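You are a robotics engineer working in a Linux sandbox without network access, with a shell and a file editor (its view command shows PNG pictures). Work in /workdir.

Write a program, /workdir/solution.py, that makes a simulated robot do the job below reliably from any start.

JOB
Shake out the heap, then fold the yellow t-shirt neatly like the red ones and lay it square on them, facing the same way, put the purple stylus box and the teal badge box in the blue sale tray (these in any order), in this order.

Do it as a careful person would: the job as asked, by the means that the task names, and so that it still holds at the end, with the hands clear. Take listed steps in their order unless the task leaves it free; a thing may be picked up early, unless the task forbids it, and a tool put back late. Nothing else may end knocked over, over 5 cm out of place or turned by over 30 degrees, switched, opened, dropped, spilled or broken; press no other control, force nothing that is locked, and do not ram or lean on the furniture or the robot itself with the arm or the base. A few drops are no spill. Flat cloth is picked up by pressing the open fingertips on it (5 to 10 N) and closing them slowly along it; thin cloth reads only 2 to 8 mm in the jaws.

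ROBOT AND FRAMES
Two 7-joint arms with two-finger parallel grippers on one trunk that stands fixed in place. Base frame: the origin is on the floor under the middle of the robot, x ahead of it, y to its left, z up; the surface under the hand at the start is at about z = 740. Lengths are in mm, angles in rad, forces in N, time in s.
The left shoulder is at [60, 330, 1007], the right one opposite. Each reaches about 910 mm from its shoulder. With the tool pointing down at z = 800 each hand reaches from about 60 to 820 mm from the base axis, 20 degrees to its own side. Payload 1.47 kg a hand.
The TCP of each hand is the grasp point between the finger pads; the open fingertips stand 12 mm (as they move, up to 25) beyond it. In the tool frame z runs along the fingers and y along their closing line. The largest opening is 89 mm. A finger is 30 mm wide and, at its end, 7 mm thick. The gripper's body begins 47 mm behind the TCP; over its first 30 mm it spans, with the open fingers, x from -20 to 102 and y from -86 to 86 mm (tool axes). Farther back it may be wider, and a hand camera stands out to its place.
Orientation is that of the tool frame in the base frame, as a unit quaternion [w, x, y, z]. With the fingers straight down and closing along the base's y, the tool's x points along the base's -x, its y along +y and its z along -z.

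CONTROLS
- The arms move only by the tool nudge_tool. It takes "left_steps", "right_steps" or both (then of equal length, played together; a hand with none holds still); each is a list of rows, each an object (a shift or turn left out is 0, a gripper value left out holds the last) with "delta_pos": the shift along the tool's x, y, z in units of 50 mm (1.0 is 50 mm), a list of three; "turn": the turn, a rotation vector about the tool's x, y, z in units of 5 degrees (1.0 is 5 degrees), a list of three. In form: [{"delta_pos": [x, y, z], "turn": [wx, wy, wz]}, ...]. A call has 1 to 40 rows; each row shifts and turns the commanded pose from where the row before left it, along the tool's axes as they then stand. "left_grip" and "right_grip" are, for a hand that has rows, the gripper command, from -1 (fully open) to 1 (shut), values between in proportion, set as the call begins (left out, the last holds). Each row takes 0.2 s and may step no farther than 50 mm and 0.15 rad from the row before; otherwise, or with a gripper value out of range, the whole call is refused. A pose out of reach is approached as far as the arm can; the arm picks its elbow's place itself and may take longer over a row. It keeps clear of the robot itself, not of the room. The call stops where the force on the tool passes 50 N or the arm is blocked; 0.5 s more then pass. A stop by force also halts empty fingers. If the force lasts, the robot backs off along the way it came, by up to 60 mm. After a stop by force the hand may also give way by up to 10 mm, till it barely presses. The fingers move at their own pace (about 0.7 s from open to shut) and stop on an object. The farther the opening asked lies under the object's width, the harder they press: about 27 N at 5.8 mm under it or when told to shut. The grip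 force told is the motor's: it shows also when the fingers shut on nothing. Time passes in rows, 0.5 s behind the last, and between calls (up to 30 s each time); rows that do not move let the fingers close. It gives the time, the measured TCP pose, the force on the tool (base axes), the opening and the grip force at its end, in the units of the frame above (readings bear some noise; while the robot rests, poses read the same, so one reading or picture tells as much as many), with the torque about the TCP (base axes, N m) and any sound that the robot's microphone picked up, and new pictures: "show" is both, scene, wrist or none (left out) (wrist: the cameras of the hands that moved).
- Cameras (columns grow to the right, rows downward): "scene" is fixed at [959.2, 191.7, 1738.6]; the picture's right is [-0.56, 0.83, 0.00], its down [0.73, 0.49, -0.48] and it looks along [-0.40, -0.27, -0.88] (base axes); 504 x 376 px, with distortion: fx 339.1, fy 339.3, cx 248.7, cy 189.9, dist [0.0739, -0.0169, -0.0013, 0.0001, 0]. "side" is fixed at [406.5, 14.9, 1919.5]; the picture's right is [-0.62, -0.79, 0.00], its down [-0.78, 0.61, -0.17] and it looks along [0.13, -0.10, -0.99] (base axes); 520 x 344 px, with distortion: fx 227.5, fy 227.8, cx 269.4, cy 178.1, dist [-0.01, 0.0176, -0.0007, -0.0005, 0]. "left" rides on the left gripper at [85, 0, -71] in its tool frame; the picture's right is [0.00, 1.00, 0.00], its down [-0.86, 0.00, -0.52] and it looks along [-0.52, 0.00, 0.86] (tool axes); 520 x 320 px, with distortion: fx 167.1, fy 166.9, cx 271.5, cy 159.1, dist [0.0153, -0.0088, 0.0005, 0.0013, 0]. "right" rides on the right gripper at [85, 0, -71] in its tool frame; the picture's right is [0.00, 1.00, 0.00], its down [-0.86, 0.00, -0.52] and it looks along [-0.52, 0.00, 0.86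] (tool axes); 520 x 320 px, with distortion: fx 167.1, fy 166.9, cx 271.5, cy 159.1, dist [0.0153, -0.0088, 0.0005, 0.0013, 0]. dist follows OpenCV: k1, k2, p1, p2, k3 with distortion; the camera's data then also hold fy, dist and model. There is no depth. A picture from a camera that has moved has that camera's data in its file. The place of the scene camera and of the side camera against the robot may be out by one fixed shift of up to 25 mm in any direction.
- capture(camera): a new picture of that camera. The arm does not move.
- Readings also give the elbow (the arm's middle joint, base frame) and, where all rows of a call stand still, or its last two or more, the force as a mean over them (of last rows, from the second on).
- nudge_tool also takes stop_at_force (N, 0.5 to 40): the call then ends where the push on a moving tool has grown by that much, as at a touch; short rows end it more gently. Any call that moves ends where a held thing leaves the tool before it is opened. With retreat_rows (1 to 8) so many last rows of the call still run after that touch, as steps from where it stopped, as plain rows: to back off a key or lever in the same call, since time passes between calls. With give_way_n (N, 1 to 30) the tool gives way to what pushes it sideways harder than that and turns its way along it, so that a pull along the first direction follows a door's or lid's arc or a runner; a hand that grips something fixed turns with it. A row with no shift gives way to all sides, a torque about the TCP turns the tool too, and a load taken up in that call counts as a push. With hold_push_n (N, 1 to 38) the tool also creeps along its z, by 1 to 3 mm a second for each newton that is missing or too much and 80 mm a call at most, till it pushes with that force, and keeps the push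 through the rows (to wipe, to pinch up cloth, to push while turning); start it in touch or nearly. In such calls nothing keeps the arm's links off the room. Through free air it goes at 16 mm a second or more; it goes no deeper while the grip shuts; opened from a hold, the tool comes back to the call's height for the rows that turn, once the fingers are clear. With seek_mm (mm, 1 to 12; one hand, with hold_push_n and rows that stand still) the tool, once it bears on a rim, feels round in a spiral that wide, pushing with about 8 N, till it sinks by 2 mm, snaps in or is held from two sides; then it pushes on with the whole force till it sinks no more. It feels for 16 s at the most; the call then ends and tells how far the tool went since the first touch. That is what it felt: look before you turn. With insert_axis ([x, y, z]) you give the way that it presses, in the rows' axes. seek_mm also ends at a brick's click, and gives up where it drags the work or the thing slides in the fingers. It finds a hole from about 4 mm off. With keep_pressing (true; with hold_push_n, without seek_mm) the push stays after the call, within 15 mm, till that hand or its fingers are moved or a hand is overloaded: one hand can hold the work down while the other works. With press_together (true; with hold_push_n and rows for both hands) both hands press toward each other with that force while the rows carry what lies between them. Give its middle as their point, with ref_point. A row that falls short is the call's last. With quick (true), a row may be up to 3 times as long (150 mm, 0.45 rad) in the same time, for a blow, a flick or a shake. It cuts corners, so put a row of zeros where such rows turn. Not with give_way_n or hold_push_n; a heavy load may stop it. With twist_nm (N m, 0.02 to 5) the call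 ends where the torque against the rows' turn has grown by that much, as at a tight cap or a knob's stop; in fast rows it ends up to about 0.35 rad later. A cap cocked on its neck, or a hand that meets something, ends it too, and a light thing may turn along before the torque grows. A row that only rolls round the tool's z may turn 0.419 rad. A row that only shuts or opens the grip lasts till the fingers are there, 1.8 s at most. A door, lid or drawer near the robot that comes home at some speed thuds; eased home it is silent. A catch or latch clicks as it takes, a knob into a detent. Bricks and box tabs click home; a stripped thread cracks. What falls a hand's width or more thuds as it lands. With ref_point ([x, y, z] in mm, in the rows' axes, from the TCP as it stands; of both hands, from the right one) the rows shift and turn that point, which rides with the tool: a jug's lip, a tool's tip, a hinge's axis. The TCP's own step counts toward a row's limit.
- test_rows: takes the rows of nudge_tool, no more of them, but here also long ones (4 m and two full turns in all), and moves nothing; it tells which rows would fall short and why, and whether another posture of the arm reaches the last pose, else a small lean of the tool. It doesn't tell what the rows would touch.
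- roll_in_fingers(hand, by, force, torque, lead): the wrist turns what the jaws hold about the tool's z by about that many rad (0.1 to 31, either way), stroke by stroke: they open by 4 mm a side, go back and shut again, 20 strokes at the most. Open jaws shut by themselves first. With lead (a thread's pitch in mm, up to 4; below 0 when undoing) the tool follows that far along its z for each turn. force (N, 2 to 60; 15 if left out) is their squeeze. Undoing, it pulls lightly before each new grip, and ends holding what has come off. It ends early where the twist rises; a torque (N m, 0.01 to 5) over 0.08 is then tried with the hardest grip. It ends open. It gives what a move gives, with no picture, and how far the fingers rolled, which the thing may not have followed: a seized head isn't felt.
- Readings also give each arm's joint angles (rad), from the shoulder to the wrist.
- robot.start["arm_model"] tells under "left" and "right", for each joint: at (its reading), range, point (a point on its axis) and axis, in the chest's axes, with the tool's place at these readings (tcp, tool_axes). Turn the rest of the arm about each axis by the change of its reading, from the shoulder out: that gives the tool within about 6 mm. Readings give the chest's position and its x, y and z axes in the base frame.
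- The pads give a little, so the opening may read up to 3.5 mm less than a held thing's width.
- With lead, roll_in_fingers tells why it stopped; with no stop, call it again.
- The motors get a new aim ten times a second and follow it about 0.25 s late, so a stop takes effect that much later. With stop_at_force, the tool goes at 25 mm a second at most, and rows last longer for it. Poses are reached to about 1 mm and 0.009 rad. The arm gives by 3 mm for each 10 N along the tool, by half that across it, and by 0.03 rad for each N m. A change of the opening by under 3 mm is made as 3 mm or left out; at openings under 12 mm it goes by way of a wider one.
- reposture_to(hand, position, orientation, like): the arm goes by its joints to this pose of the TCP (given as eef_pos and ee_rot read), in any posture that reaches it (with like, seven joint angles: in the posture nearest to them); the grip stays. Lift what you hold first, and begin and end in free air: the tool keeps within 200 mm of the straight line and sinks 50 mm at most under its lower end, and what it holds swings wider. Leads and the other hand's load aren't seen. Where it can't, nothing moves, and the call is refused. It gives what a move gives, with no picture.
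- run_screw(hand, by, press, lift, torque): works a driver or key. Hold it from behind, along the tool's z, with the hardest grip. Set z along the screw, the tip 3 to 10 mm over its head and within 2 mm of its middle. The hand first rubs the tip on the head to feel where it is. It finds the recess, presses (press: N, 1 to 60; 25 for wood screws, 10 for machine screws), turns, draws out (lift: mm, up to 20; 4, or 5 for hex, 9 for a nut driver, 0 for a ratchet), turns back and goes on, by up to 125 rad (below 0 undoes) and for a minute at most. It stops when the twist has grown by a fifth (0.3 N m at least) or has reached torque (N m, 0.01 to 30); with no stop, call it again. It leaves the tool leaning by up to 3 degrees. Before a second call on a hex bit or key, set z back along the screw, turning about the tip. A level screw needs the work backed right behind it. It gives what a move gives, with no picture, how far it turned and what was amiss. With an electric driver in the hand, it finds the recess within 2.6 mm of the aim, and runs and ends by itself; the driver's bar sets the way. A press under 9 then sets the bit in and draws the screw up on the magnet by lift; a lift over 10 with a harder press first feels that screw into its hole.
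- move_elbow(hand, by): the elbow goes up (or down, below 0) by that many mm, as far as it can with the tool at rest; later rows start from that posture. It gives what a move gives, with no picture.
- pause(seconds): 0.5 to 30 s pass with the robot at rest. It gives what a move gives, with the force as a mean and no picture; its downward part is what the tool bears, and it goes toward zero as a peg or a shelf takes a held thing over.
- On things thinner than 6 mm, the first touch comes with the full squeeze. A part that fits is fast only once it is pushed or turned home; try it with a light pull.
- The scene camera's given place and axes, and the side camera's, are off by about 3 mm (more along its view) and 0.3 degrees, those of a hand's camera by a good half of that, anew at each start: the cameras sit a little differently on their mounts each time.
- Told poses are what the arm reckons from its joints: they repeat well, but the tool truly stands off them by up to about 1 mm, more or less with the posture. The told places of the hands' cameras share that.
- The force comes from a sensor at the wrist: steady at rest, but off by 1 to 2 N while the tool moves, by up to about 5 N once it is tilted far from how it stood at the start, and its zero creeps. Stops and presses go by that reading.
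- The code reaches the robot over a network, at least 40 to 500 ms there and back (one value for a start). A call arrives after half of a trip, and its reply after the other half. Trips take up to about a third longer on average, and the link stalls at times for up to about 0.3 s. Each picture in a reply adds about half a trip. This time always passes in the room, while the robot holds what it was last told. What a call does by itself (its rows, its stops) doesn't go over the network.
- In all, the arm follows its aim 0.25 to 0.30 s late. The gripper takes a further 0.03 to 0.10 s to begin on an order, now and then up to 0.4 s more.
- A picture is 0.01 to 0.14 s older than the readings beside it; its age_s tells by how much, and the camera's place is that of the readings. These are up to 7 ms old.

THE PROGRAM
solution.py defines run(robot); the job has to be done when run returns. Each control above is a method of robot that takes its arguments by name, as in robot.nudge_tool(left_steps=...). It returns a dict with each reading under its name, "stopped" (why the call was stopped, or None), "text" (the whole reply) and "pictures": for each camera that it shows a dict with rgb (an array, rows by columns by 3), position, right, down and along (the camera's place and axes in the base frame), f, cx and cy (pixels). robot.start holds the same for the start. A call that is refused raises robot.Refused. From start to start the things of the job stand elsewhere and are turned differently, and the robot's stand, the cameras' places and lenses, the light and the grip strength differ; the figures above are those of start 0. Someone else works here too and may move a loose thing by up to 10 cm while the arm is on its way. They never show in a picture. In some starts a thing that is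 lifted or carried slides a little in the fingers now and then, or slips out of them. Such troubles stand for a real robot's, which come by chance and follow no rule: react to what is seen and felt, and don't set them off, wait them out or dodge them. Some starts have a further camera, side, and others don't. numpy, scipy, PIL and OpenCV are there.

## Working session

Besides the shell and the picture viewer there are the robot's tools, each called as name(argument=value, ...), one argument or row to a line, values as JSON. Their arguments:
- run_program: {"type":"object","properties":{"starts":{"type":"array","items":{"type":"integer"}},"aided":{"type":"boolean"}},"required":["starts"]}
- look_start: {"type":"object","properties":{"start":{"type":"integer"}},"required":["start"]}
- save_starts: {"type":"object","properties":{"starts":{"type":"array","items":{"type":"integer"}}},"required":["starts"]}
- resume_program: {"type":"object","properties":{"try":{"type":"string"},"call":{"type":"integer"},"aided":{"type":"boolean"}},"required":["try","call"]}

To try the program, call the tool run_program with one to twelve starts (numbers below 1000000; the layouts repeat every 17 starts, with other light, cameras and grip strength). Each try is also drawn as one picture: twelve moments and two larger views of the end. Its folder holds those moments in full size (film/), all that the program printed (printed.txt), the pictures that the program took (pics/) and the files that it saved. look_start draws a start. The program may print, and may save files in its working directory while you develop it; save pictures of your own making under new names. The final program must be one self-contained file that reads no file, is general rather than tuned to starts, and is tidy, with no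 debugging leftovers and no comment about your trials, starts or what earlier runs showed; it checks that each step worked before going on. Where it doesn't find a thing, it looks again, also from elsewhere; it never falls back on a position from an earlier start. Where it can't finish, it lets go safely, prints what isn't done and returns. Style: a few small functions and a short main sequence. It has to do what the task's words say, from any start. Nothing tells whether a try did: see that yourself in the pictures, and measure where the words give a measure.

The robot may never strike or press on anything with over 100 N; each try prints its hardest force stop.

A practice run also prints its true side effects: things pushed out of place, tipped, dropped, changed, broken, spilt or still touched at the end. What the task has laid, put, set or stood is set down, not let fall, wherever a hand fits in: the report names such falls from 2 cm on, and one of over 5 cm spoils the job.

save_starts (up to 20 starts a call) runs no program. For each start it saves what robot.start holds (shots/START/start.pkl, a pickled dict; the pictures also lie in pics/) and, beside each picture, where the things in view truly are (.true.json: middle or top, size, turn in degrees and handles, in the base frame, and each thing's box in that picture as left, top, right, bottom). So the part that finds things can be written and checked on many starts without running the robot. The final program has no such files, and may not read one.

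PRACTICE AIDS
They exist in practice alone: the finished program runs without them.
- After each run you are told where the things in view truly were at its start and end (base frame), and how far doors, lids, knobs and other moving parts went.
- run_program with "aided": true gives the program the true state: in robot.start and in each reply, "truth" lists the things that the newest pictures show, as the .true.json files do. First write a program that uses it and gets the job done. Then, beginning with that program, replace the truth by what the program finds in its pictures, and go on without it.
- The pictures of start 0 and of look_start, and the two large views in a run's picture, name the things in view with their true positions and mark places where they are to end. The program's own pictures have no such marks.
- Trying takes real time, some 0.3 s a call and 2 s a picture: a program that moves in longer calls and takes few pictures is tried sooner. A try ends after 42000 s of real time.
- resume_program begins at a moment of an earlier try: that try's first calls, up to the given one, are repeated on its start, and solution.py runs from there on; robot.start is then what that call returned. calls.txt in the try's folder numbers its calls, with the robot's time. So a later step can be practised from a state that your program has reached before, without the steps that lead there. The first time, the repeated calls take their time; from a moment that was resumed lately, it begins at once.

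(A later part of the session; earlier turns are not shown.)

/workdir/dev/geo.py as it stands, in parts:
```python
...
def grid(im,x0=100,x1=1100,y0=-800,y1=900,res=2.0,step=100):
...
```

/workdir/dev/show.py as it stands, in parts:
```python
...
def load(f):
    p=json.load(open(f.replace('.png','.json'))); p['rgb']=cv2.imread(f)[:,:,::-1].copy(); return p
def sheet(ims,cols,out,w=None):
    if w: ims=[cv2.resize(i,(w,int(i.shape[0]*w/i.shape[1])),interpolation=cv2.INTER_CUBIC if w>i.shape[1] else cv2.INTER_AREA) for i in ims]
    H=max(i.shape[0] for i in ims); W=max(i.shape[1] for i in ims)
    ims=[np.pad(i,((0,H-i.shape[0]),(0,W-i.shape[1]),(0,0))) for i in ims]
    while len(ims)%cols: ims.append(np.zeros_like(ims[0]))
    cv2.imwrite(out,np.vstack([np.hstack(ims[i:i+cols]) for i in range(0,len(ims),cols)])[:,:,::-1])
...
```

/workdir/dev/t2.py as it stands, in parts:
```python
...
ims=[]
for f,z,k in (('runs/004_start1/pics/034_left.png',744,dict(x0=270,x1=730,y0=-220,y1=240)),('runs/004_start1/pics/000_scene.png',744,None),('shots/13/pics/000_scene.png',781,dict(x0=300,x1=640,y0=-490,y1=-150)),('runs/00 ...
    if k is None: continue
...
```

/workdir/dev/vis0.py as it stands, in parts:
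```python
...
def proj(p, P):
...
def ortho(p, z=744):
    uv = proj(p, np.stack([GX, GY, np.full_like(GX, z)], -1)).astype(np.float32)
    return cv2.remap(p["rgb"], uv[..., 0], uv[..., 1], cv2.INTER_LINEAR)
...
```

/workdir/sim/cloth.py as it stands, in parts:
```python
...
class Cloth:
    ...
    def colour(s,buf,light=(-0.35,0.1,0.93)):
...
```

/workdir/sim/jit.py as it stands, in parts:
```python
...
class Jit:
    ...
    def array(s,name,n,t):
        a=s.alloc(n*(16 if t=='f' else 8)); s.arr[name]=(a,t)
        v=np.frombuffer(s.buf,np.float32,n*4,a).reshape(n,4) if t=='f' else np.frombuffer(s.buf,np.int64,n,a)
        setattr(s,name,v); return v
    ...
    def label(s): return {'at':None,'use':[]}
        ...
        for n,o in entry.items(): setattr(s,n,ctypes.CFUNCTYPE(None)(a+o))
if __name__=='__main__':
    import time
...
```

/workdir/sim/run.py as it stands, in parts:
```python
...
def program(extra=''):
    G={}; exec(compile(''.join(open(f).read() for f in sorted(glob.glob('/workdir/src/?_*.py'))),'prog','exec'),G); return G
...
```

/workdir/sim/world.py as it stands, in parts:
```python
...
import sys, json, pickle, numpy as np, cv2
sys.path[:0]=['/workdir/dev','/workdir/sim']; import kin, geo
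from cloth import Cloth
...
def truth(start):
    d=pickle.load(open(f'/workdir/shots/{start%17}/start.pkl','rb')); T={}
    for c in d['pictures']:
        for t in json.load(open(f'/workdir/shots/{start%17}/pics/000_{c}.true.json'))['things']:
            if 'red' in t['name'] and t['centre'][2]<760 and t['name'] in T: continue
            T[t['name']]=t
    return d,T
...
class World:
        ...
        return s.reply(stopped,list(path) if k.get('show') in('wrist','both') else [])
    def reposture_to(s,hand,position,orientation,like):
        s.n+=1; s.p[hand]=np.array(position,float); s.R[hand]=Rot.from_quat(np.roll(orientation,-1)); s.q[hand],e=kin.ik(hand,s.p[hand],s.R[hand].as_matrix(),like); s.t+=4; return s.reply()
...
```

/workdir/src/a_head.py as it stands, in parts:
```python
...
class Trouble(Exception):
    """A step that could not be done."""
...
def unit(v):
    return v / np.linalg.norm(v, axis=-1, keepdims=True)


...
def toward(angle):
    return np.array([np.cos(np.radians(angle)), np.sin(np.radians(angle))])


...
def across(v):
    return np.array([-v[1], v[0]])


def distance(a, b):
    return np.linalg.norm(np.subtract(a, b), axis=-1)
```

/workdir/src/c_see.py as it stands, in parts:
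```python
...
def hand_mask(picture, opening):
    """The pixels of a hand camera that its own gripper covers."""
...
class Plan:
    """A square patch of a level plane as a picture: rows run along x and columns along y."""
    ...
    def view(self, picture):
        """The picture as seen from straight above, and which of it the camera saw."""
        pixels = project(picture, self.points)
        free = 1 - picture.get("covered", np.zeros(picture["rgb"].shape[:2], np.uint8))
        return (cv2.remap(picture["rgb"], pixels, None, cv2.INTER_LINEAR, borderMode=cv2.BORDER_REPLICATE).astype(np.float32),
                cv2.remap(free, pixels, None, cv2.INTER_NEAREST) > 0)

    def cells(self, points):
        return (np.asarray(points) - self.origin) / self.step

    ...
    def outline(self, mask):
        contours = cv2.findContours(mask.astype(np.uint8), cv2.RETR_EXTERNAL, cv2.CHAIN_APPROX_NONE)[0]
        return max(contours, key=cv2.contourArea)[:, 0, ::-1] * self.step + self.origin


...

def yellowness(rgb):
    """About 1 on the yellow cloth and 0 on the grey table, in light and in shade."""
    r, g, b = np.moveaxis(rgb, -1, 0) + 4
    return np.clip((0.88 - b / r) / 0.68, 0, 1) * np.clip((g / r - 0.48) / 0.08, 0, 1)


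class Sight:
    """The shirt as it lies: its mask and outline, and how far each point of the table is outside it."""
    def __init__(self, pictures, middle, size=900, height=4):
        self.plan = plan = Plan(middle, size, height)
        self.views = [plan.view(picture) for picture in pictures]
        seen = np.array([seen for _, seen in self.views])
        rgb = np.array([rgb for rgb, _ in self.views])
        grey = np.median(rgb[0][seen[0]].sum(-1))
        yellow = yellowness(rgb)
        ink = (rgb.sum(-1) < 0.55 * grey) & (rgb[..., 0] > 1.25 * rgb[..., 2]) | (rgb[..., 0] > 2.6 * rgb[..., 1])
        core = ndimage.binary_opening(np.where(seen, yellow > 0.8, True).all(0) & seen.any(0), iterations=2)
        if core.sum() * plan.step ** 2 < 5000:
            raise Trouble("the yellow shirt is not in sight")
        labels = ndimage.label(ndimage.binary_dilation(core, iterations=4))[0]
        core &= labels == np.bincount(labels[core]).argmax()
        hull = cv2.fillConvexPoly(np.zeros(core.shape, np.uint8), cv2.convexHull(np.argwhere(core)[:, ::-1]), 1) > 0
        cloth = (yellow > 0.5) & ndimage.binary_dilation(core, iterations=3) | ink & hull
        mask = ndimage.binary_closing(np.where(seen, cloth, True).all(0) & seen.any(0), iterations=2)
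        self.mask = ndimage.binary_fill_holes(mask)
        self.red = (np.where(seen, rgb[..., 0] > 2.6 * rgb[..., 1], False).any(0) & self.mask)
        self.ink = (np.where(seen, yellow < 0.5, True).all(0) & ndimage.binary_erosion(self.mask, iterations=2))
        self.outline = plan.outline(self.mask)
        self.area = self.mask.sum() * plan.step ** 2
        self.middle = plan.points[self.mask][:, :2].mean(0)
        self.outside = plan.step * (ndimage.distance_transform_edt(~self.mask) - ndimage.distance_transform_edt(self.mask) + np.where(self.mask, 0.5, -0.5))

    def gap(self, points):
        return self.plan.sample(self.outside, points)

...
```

View /workdir/view/b.png

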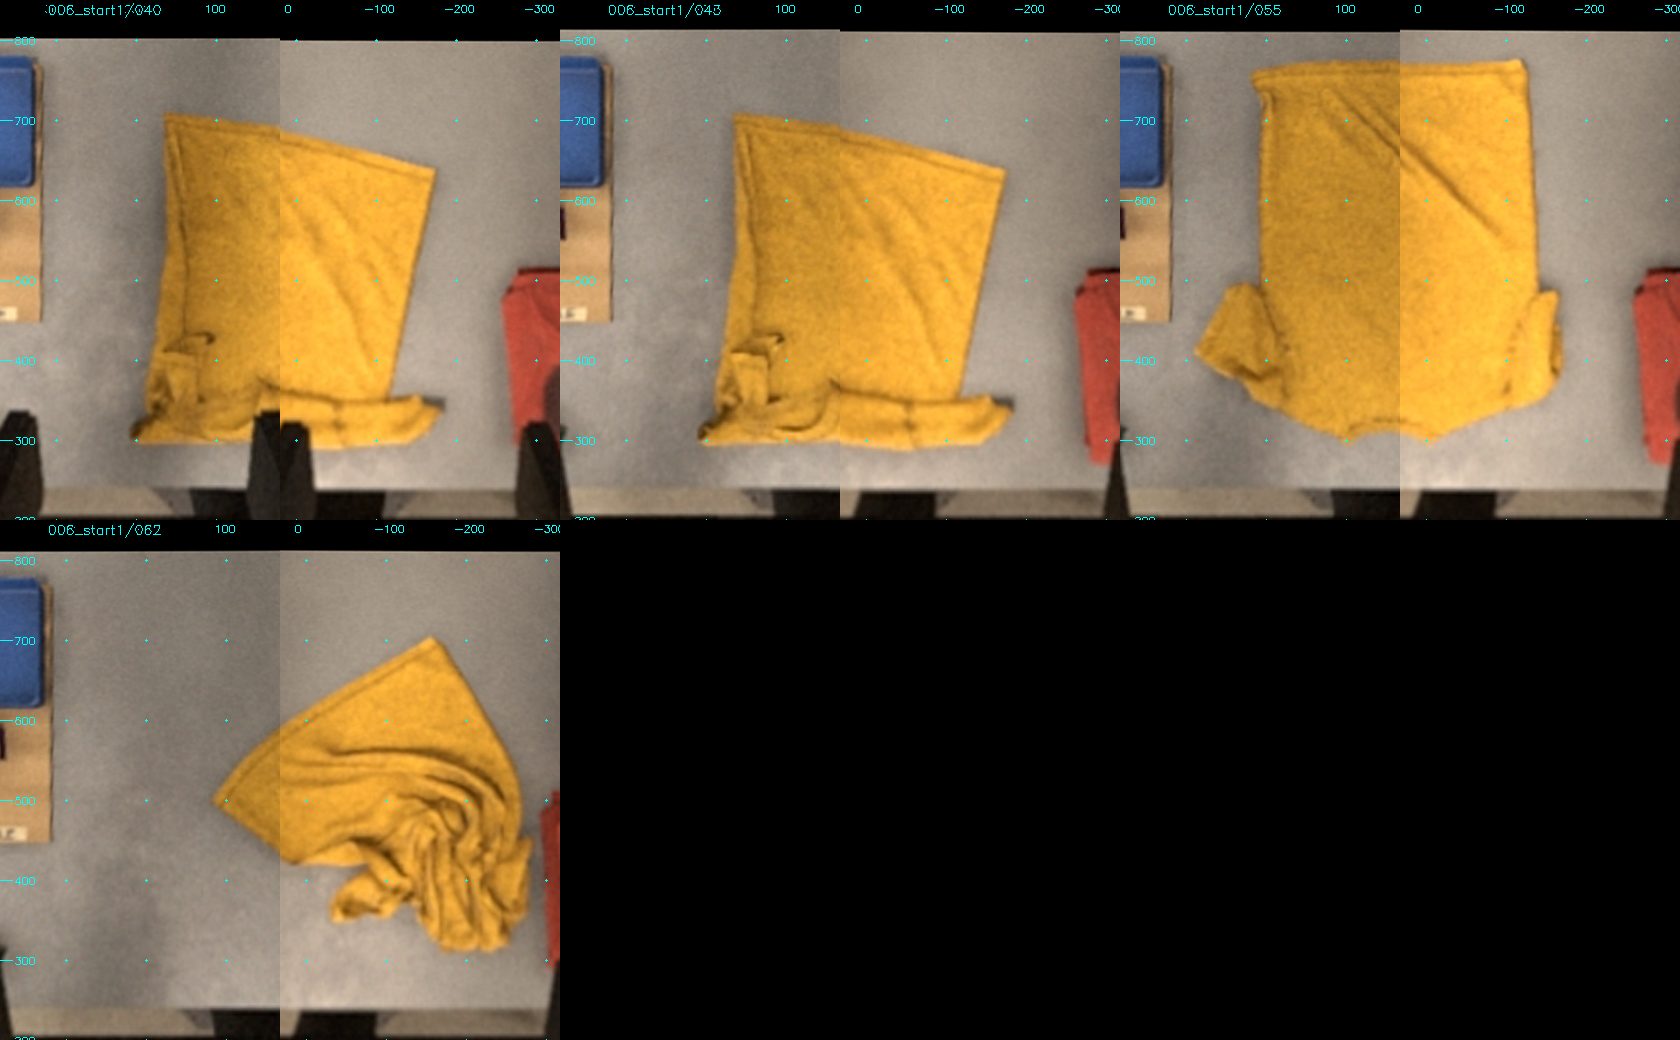

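View /workdir/runs/006_start1/film.png

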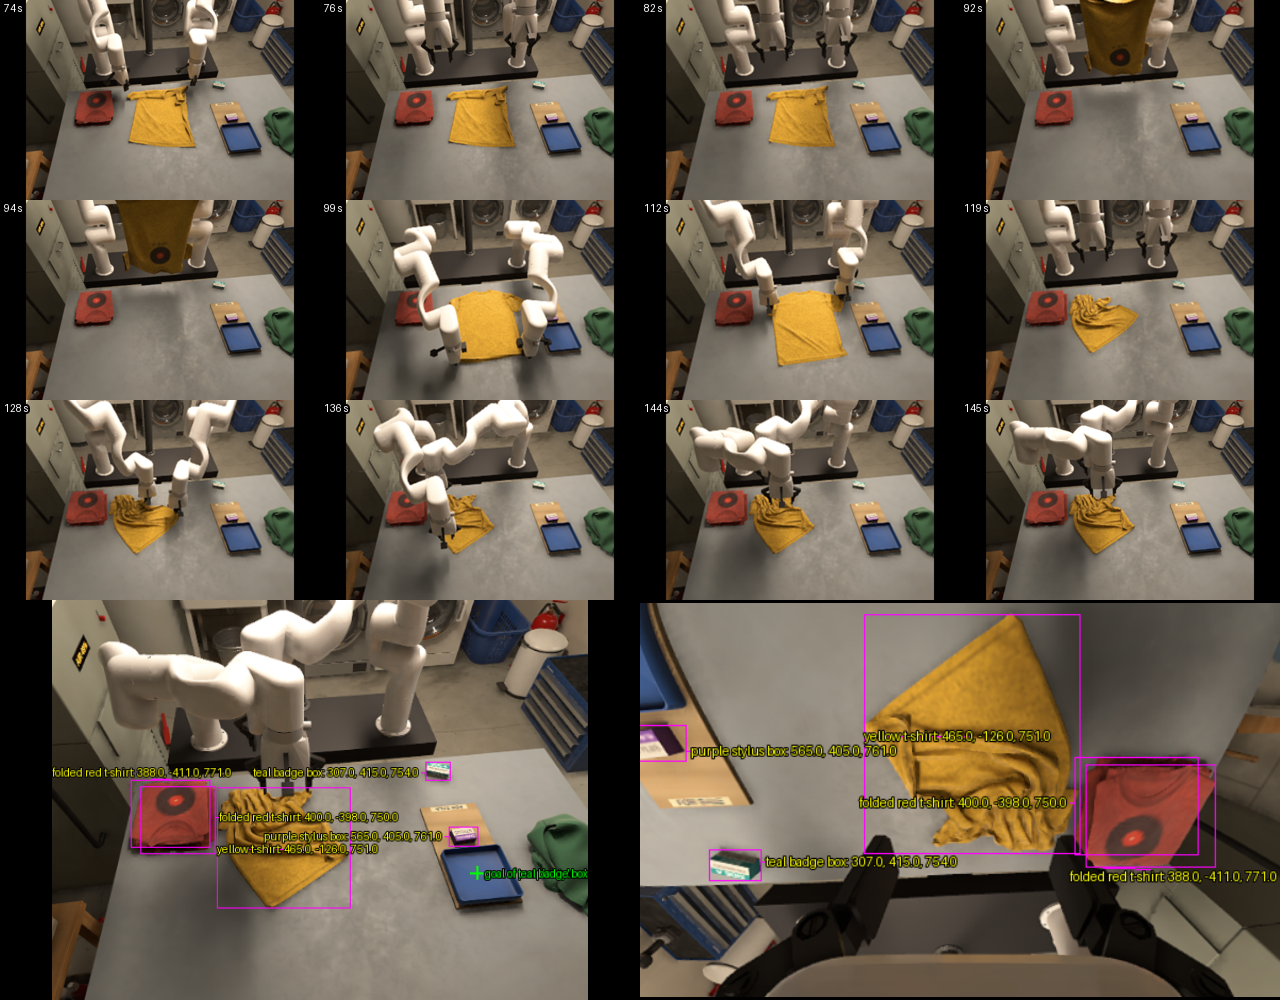

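```bash
cd /workdir; for d in runs/003* runs/004* runs/005*; do grep -v own $d/log.txt | python3 -c "
import sys,re
prev=None
for l in sys.stdin:
    m=re.search(r't=([\d.]+)',l)
    if not m: continue
    w=[float(x) for x in re.findall(r' w([\d.]+)',l)]; t=float(m.group(1))
    if prev and any(a>20 and b<15 for a,b in zip(prev[1],w)): print('$d',round(t-prev[0],1),prev[1],w,re.findall(r'F\[.*?\]',prev[2]),l.split()[1])
    prev=(t,w,l)
"; done; python3 - <<'E'
import sys; sys.path.insert(0,'/workdir/dev'); from show import *
p=load('/workdir/runs/006_start1/pics/055_left.png'); q=load('/workdir/runs/006_start1/pics/055_right.png')
k=dict(x0=270,x1=560,y0=-220,y1=330,res=0.4)
a,b=ortho(p,z=743,**k),ortho(q,z=743,**k); n=a.shape[1]//2; a[:,n:]=b[:,n:]
s=cv2.imread('/workdir/runs/006_start1/pics/050_scene.png')[:150,130:380,::-1]
sheet([grid(a,**k),cv2.resize(s,None,fx=4,fy=4,interpolation=cv2.INTER_CUBIC)],1,'/workdir/view/a.png')
E
```

```text
runs/003_start2 3.4 [88.8, 88.8] [88.8, 7.7] ['F[0.3, 0.7, 0.5]', 'F[0.7, 0.6, 0.2]'] [close]
runs/003_start2 2.6 [88.8, 6.7] [0.0, 6.7] ['F[-0.2, 1.9, 0.2]', 'F[1.1, 0.2, -1.5]'] [close]
runs/003_start5 3.0 [88.8, 88.8] [88.8, 9.2] ['F[0.3, 0.3, 0.9]', 'F[-0.2, 0.7, 1.0]'] [close]
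runs/003_start5 2.2 [88.8, 8.8] [2.1, 8.8] ['F[-0.1, 1.0, 2.4]', 'F[-1.3, 0.7, -1.2]'] [close]
runs/003_start7 3.6 [88.8, 88.8] [88.8, 8.8] ['F[0.7, 0.0, 0.2]', 'F[-0.2, 0.1, 2.8]'] [close]
runs/003_start7 3.6 [88.8, 7.2] [0.0, 7.2] ['F[0.7, 0.0, 0.1]', 'F[-0.3, 0.5, -0.9]'] [close]
runs/004_start1 2.7 [89.0, 57.9] [89.0, 4.8] ['F[-0.1, -0.1, 0.1]', 'F[1.6, 0.8, 0.0]'] [close]
runs/004_start1 6.2 [60.5, 60.2] [6.7, 9.3] ['F[-0.7, 0.2, 5.3]', 'F[0.0, -0.9, 5.7]'] [pinch]
runs/004_start1 6.2 [60.8, 59.5] [6.4, 3.8] ['F[-2.1, 1.7, 7.1]', 'F[-0.2, -0.7, 7.4]'] [pinch]
runs/004_start3 3.0 [88.8, 57.9] [88.8, 4.8] ['F[0.3, -0.1, 0.3]', 'F[-0.5, -0.1, -1.7]'] [close]
runs/004_start3 3.5 [60.3, 60.9] [7.2, 10.8] ['F[-0.6, 0.3, 5.5]', 'F[-1.3, 0.2, 6.2]'] [pinch]
runs/004_start3 6.9 [59.1, 58.8] [7.2, 5.1] ['F[-0.8, 1.0, 8.5]', 'F[-0.7, -0.6, 5.9]'] [pinch]
runs/005_start1 7.0 [44.8, 45.1] [3.5, 3.2] ['F[0.2, 0.0, -0.1]', 'F[0.1, -0.3, 0.2]'] [pinch]
runs/005_start1 3.5 [45.4, 44.5] [7.0, 4.5] ['F[0.2, 3.0, 0.6]', 'F[-0.1, -3.1, -0.4]'] [pinch]
```

View /workdir/view/a.png

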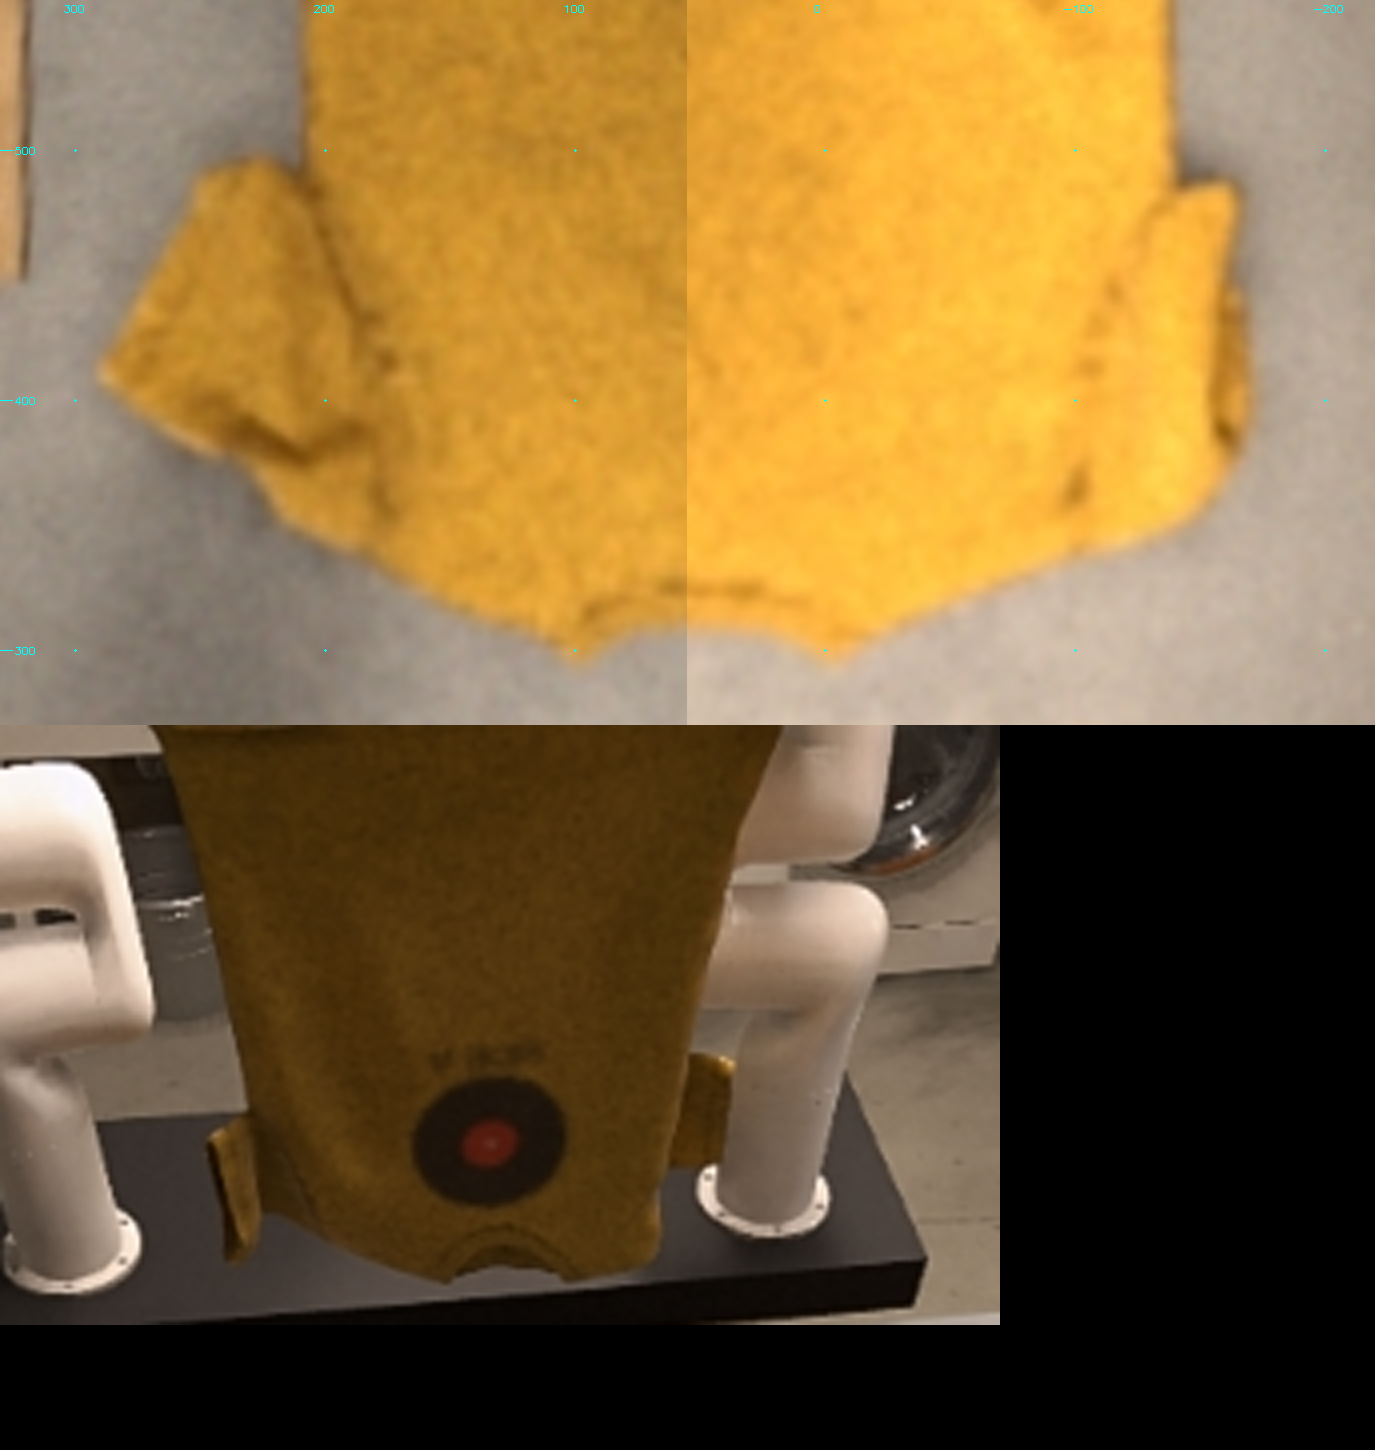

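```bash
cd /workdir; sed -i 's/^PAT=.*/PAT=dict(hem=176,pit=(173,287),cuff0=(226,264),cuff1=(272,362),sh=(137,428),neck=(52,467),back=453,front=415,disc=317)/' sim/cloth.py
cat > src/c_shape.py <<'E'

# ---------------------------------------------------------------- the shirt's shape

# The cut of one half of the shirt, as (across, up from the hem).
HEM, ARMPIT, CUFF_LOW, CUFF_TOP, NECK, NAPE = np.array([(176, 0), (173, 287), (226, 264), (272, 362), (52, 467), (0, 453)], float)
CUT = np.array([HEM, ARMPIT, CUFF_LOW, CUFF_TOP, NECK, NAPE] + [p * [-1, 1] for p in (NECK, CUFF_TOP, CUFF_LOW, ARMPIT, HEM)])
PRINT = np.array([0.0, 317.0])


def border(polygon, step=8.0):
    """Evenly spaced points along a polygon, and the outward direction at each."""
    points, normals = [], []
    for a, b in zip(polygon, np.roll(polygon, -1, 0)):
        count = max(1, round(distance(a, b) / step))
        points.extend(a + (np.arange(count)[:, None] + 0.5) / count * (b - a))
        normals.extend([-across(unit(b - a))] * count)
    return np.array(points), np.array(normals)


class Crease:
    """A straight fold through two points, with the cloth on the side of a third."""

    def __init__(self, a, b, inside):
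        self.point, self.normal = (a + b) / 2, across(unit(b - a))
        self.normal *= np.sign((inside - a) @ self.normal)

    def depth(self, points):
        return (points - self.point) @ self.normal

    def folded(self, points):
        return points - 2 * np.minimum(self.depth(points), 0)[..., None] * self.normal


class Shirt:
    """The cut, placed on the table so that it explains most of the outline seen; it may be folded at one crease."""
    EDGE, NORMALS = border(CUT)

    def __init__(self, sight, crease=None):
        self.sight, self.crease = sight, crease
        fits = [optimize.minimize(self.misfit, guess, method="Nelder-Mead",
                                  options=dict(initial_simplex=guess + np.vstack([np.zeros(3), np.diag([8, 8, 2])]), xatol=0.3, fatol=0.002))
                for guess in self.guesses()]
        best = min(fits, key=lambda fit: fit.fun)
        self.score = -self.misfit(best.x)

    def guesses(self, step=6.0, count=6):
        plan = Plan(self.crease.point if self.crease else self.sight.middle, 1500, 0, step)
        cloth = np.clip(0.5 - self.sight.gap(self.folded(plan.points[..., :2])) / 16, 0, 1).astype(np.float32)
        found = []
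        for angle in range(0, 360, 4):
            self.centre, self.angle = np.zeros(2), angle
            stencil = cv2.fillPoly(np.zeros((111, 111), np.float32), [np.round((self.flat(CUT)[:, ::-1] / step + 55) * 16).astype(np.int32)], 1, shift=4)
            scores = cv2.matchTemplate(cloth, stencil - 0.93 * cv2.GaussianBlur(stencil, (0, 0), 2), cv2.TM_CCORR)
            found.append((scores.max(), *(plan.origin + step * (np.array(np.unravel_index(scores.argmax(), scores.shape)) + 55)), angle))
        found = np.array(found)
        peaks = found[found[:, 0] == ndimage.maximum_filter1d(found[:, 0], 3, mode="wrap")]
        return peaks[np.argsort(-peaks[:, 0])[:count * (2 if self.crease else 1)], 1:]

    def misfit(self, placing):
        self.centre, self.angle = placing[:2], placing[2]
        return 0.7 * np.clip(self.sight.gap(self.at(self.EDGE)) / 40, 0, 1).mean() - self.matches().mean()

    def matches(self):
        """For each point of the cut's edge, how well the outline follows it there, from 0 to 1."""
        inner, on, outer = (self.sight.gap(self.at(self.EDGE + offset * self.NORMALS)) for offset in (-6, 0, 6))
        return np.exp(-(on / 11) ** 2) * np.clip((outer - inner) / 12, 0, 1) ** 2

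    @property
    def up(self):
        return toward(self.angle)

    def flat(self, points):
        return self.centre + (np.asarray(points) - [0, 234]) @ np.array([across(self.up), self.up])

    def folded(self, points):
        return self.crease.folded(points) if self.crease else points

    def at(self, points):
        """Where points of the cut lie on the table."""
        return self.folded(self.flat(points))

    def local(self, points):
        return (np.asarray(points) - self.centre) @ np.array([across(self.up), self.up]).T + [0, 234]

E
cat > dev/rec.py <<'E'
import sys,time; sys.path[:0]=['/workdir/dev','/workdir/sim']; from run import *
G=program(); globals().update({k:v for k,v in G.items() if k[0]!='_'})
def draw(s,sh=None,pts=(),text=''):
    im=np.where(s.views[0][1][...,None]&((s.plan.y>s.middle[1])|~s.views[-1][1])[...,None],s.views[0][0],s.views[-1][0]).astype(np.uint8).copy(); px=lambda p:tuple(int(v) for v in s.plan.cells(p)[::-1])
    for p in s.outline[::2]: im[px(p)[::-1]]=(0,0,0)
    if sh:
        for p,m in zip(sh.at(sh.EDGE),sh.matches()): cv2.circle(im,px(p),1,(int(255*(1-m)),int(255*m),255*int(m<0.3)),-1)
        cv2.circle(im,px(sh.at(PRINT)),4,(255,255,255),1)
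    for p in pts: cv2.circle(im,px(p[:2]),5,(0,0,255),2)
    return lab(im[::-1,::-1][50:-20,30:-30],text)
def real_sight(f,w=58,**k):
    P=[load(f),load(f.replace('left','right'))]; P=[dict(p,covered=hand_mask(p,w)) for p in P]
    return Sight(P,[560,(P[0]['position'][1]+P[1]['position'][1])/2],**k)
if __name__=='__main__':
    ims=[]
    for f,cr in [('004_start1/pics/022',1),('004_start1/pics/034',1),('004_start3/pics/022',1),('004_start3/pics/034',0),('005_start1/pics/047',0),('005_start1/pics/056',1),('006_start1/pics/055',0),('006_start1/pics/062',0)]:
        s=real_sight('/workdir/runs/'+f+'_left.png',89 if '006' in f else 58); t=time.time()
        ends=[s.outline[(s.outline@v).argmax()] for v in([-0.9,0.4],[-0.9,-0.4])]
        sh=Shirt(s,Crease(*ends,s.middle) if cr else None); ims.append(draw(s,sh,text=f'{f[:10]} {sh.score:.2f} {time.time()-t:.1f}s'))
    sheet(ims,4,'/workdir/view/a.png')
E
python3 dev/rec.py
```

```text
(no output)
```

View /workdir/view/a.png

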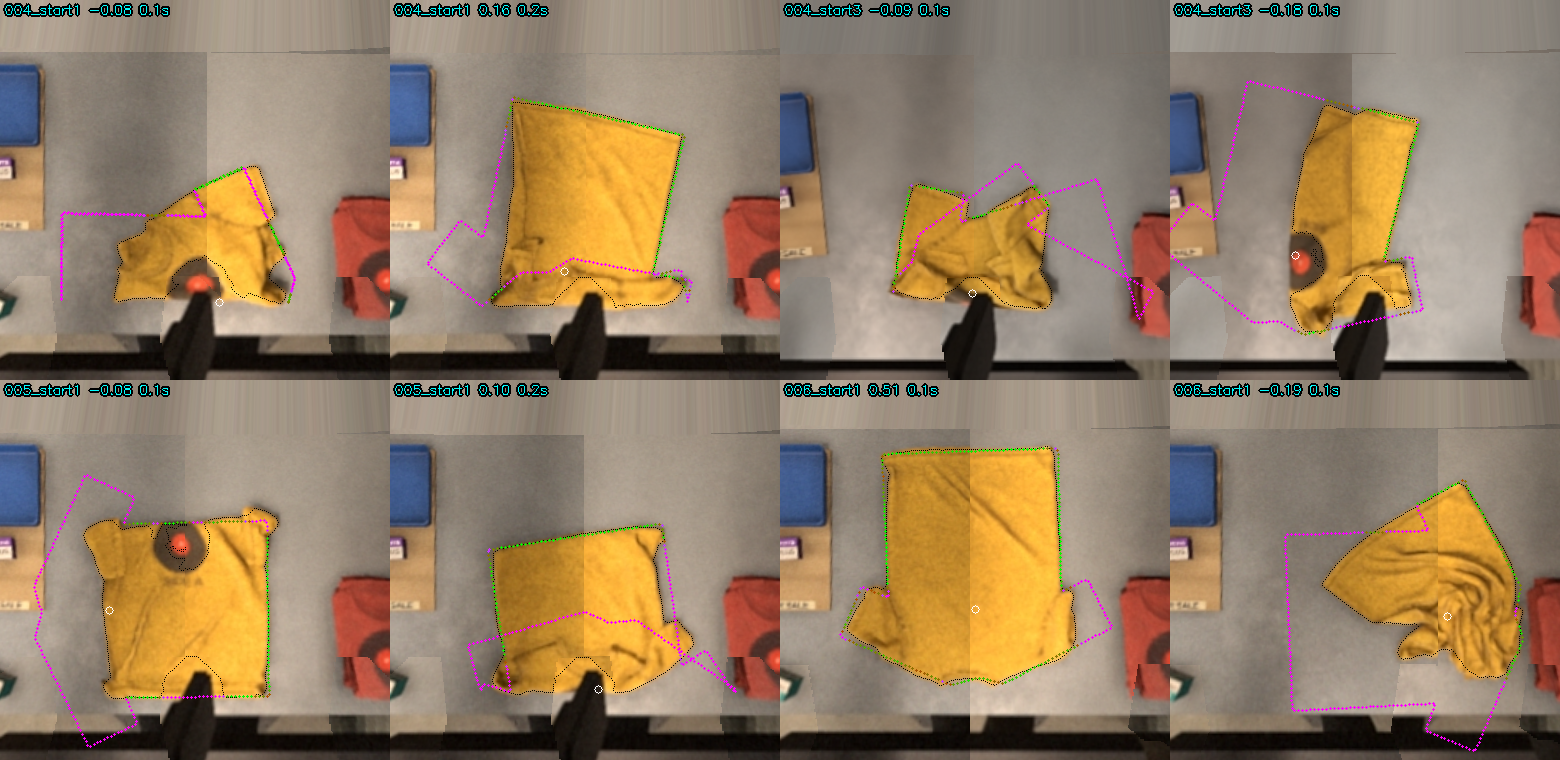

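```bash
cd /workdir; python3 - <<'E'
import sys; sys.path.insert(0,'/workdir/dev'); from show import *
for f,pts in [('005_start1/pics/047',dict(disc=(550,40),red=(583,45),yel=(450,40),tab=(720,0),shade=(650,200))),('004_start3/pics/034',dict(disc=(350,-85),red=(385,-95),yel=(550,-150),tab=(500,50),shade=(300,-150))),('004_start3/pics/010',dict(disc=(490,-190),red=(520,-190),yel=(440,-100),tab=(700,0)))]:
  for h in('left','right'):
    p=load(f'/workdir/runs/{f}_{h}.png'); o={}
    for k,(x,y) in pts.items():
        u,v=proj(p,np.array([[x,y,745.]]))[0].astype(int); o[k]=p['rgb'][v-1:v+2,u-1:u+2].mean((0,1))
    print(f,h,{k:(v.round().tolist(),((v/o['tab'])/(v/o['tab'])[0]).round(2).tolist()[1:]) for k,v in o.items()})
E
python3 - <<'E'
import sys; sys.path[:0]=['/workdir/dev','/workdir/sim']; from show import *; from world import truth
for k in range(17):
    d,T=truth(k); out=[]
    for h,p in d['pictures'].items():
        y=T['sale tray']['top']; P=np.array([[x,y[1]-385+dy,740.] for x in range(400,800,20) for dy in range(-150,150,20)]); uv=proj(p,P).astype(int); H,W=p['rgb'].shape[:2]; ok=(uv>=0).all(1)&(uv[:,0]<W)&(uv[:,1]<H*0.7 if h in('left','right') else uv[:,1]<H)
        if ok.sum()>10: out.append((h,np.median(p['rgb'][uv[ok,1],uv[ok,0]],0).astype(int).tolist()))
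    print(k,out)
E
```

```text
005_start1/pics/047 left {'disc': ([89.0, 64.0, 44.0], [0.76, 0.59]), 'red': ([254.0, 125.0, 88.0], [0.52, 0.41]), 'yel': ([225.0, 158.0, 50.0], [0.75, 0.26]), 'tab': ([153.0, 144.0, 130.0], [1.0, 1.0]), 'shade': ([139.0, 129.0, 117.0], [0.99, 0.99])}
005_start1/pics/047 right {'disc': ([102.0, 67.0, 45.0], [0.71, 0.53]), 'red': ([252.0, 107.0, 68.0], [0.46, 0.33]), 'yel': ([236.0, 165.0, 53.0], [0.76, 0.27]), 'tab': ([167.0, 154.0, 137.0], [1.0, 1.0]), 'shade': ([145.0, 132.0, 118.0], [0.99, 0.98])}
004_start3/pics/034 left {'disc': ([178.0, 122.0, 37.0], [0.74, 0.25]), 'red': ([179.0, 125.0, 45.0], [0.76, 0.3]), 'yel': ([219.0, 156.0, 51.0], [0.77, 0.28]), 'tab': ([145.0, 133.0, 122.0], [1.0, 1.0]), 'shade': ([227.0, 163.0, 60.0], [0.78, 0.31])}
004_start3/pics/034 right {'disc': ([223.0, 164.0, 64.0], [0.77, 0.32]), 'red': ([191.0, 135.0, 41.0], [0.74, 0.24]), 'yel': ([243.0, 179.0, 61.0], [0.77, 0.28]), 'tab': ([164.0, 156.0, 146.0], [1.0, 1.0]), 'shade': ([24.0, 19.0, 14.0], [0.84, 0.66])}
004_start3/pics/010 left {'disc': ([84.0, 65.0, 48.0], [0.85, 0.67]), 'red': ([148.0, 67.0, 45.0], [0.49, 0.35]), 'yel': ([213.0, 152.0, 53.0], [0.78, 0.29]), 'tab': ([113.0, 104.0, 96.0], [1.0, 1.0])}
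004_start3/pics/010 right {'disc': ([91.0, 69.0, 50.0], [0.8, 0.61]), 'red': ([246.0, 127.0, 93.0], [0.54, 0.42]), 'yel': ([220.0, 163.0, 56.0], [0.77, 0.28]), 'tab': ([131.0, 125.0, 118.0], [1.0, 1.0])}
0 [('scene', [149, 140, 132]), ('right', [141, 133, 125]), ('left', [138, 129, 119]), ('side', [137, 127, 117])]
1 [('scene', [177, 165, 155]), ('right', [183, 168, 151]), ('left', [151, 141, 129]), ('side', [144, 134, 120])]
2 [('scene', [161, 152, 139]), ('right', [155, 146, 136]), ('left', [148, 135, 120]), ('side', [154, 143, 133])]
3 [('scene', [140, 133, 123]), ('right', [147, 141, 133]), ('left', [148, 137, 126]), ('side', [133, 125, 117])]
4 [('scene', [155, 149, 140]), ('right', [147, 139, 133]), ('left', [136, 125, 115]), ('side', [139, 130, 120])]
5 [('scene', [149, 144, 136]), ('right', [139, 130, 117]), ('left', [129, 124, 115]), ('side', [158, 151, 142])]
6 [('scene', [152, 151, 142]), ('right', [162, 156, 144]), ('left', [155, 150, 140]), ('side', [157, 150, 137])]
7 [('scene', [157, 151, 146]), ('right', [186, 177, 172]), ('left', [148, 143, 139]), ('side', [149, 137, 128])]
8 [('scene', [170, 159, 151]), ('right', [153, 143, 134]), ('left', [139, 139, 135]), ('side', [137, 125, 114])]
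9 [('scene', [164, 157, 146]), ('right', [170, 163, 153]), ('left', [174, 164, 154]), ('side', [159, 149, 137])]
10 [('scene', [135, 132, 123]), ('right', [131, 122, 111]), ('left', [107, 105, 100]), ('side', [144, 138, 127])]
11 [('scene', [162, 150, 136]), ('right', [150, 142, 132]), ('left', [142, 135, 124]), ('side', [146, 135, 123])]
12 [('scene', [190, 172, 160]), ('right', [164, 153, 143]), ('left', [166, 153, 142]), ('side', [158, 147, 139])]
13 [('scene', [196, 185, 172]), ('right', [186, 179, 168]), ('left', [175, 169, 163]), ('side', [187, 173, 161])]
14 [('scene', [179, 167, 157]), ('right', [166, 168, 165]), ('left', [162, 155, 150]), ('side', [132, 126, 122])]
15 [('scene', [167, 161, 151]), ('right', [200, 186, 171]), ('left', [151, 139, 122]), ('side', [149, 138, 128])]
16 [('scene', [119, 114, 109]), ('right', [117, 119, 118]), ('left', [133, 129, 125]), ('side', [128, 127, 122])]
```

```bash
cd /workdir; python3 - <<'E'
s=open('src/c_see.py').read()
a=s.index('def yellowness'); b=s.index('        self.outline = plan.outline(self.mask)')
s=s[:a]+'''def balanced(rgb):
    """A view of the table in which the grey table top has 1 in each colour."""
    r, g, b = np.moveaxis(rgb, -1, 0) + 1
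    grey = (r > 70) & (np.abs(b / r - 0.9) < 0.15) & (np.abs(g / r - 0.95) < 0.1)
    return (rgb + 1) / (np.median(rgb[grey], 0) + 1 if grey.any() else 150)


def largest(mask, reach=1):
    """The biggest patch of a mask, taking as one what lies within reach cells."""
    labels = ndimage.label(ndimage.binary_dilation(mask, iterations=reach))[0]
    return mask & (labels == np.bincount(labels[mask], minlength=1).argmax())


class Sight:
    """The yellow shirt as it lies: its mask, print and outline, and how far each point of the table is outside it."""

    def __init__(self, pictures, middle, size=900, height=4):
        self.plan = plan = Plan(middle, size, height)
        self.views = [plan.view(picture) for picture in pictures]
        seen = np.array([seen for _, seen in self.views])
        r, g, b = np.moveaxis([balanced(rgb) for rgb, _ in self.views], -1, 0)

        def agreed(masks):
            return np.where(seen, masks, True).all(0) & seen.any(0)

        core = largest(ndimage.binary_opening(agreed((b < 0.4 * r) & (g > 0.62 * r)), iterations=2), 4)
        if core.sum() * plan.step ** 2 < 5000:
            raise Trouble("the yellow shirt is not in sight")
        hull = cv2.fillConvexPoly(np.zeros(core.shape, np.uint8), cv2.convexHull(np.argwhere(core)[:, ::-1]), 1) > 0
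        tinted = agreed(b < 0.78 * r) & hull
        self.ink = ndimage.binary_opening(tinted & agreed((b > 0.45 * r) & (r < 1) | (g < 0.6 * r)), iterations=3)
        cloth = agreed((b < 0.52 * r) & (g > 0.56 * r)) & ndimage.binary_dilation(core, iterations=3)
        self.mask = ndimage.binary_fill_holes(ndimage.binary_closing(cloth | tinted & ndimage.binary_dilation(self.ink, iterations=6), iterations=2))
'''+s[b:]
open('src/c_see.py','w').write(s)
E
python3 dev/rec.py
```

```text
(no output)
```

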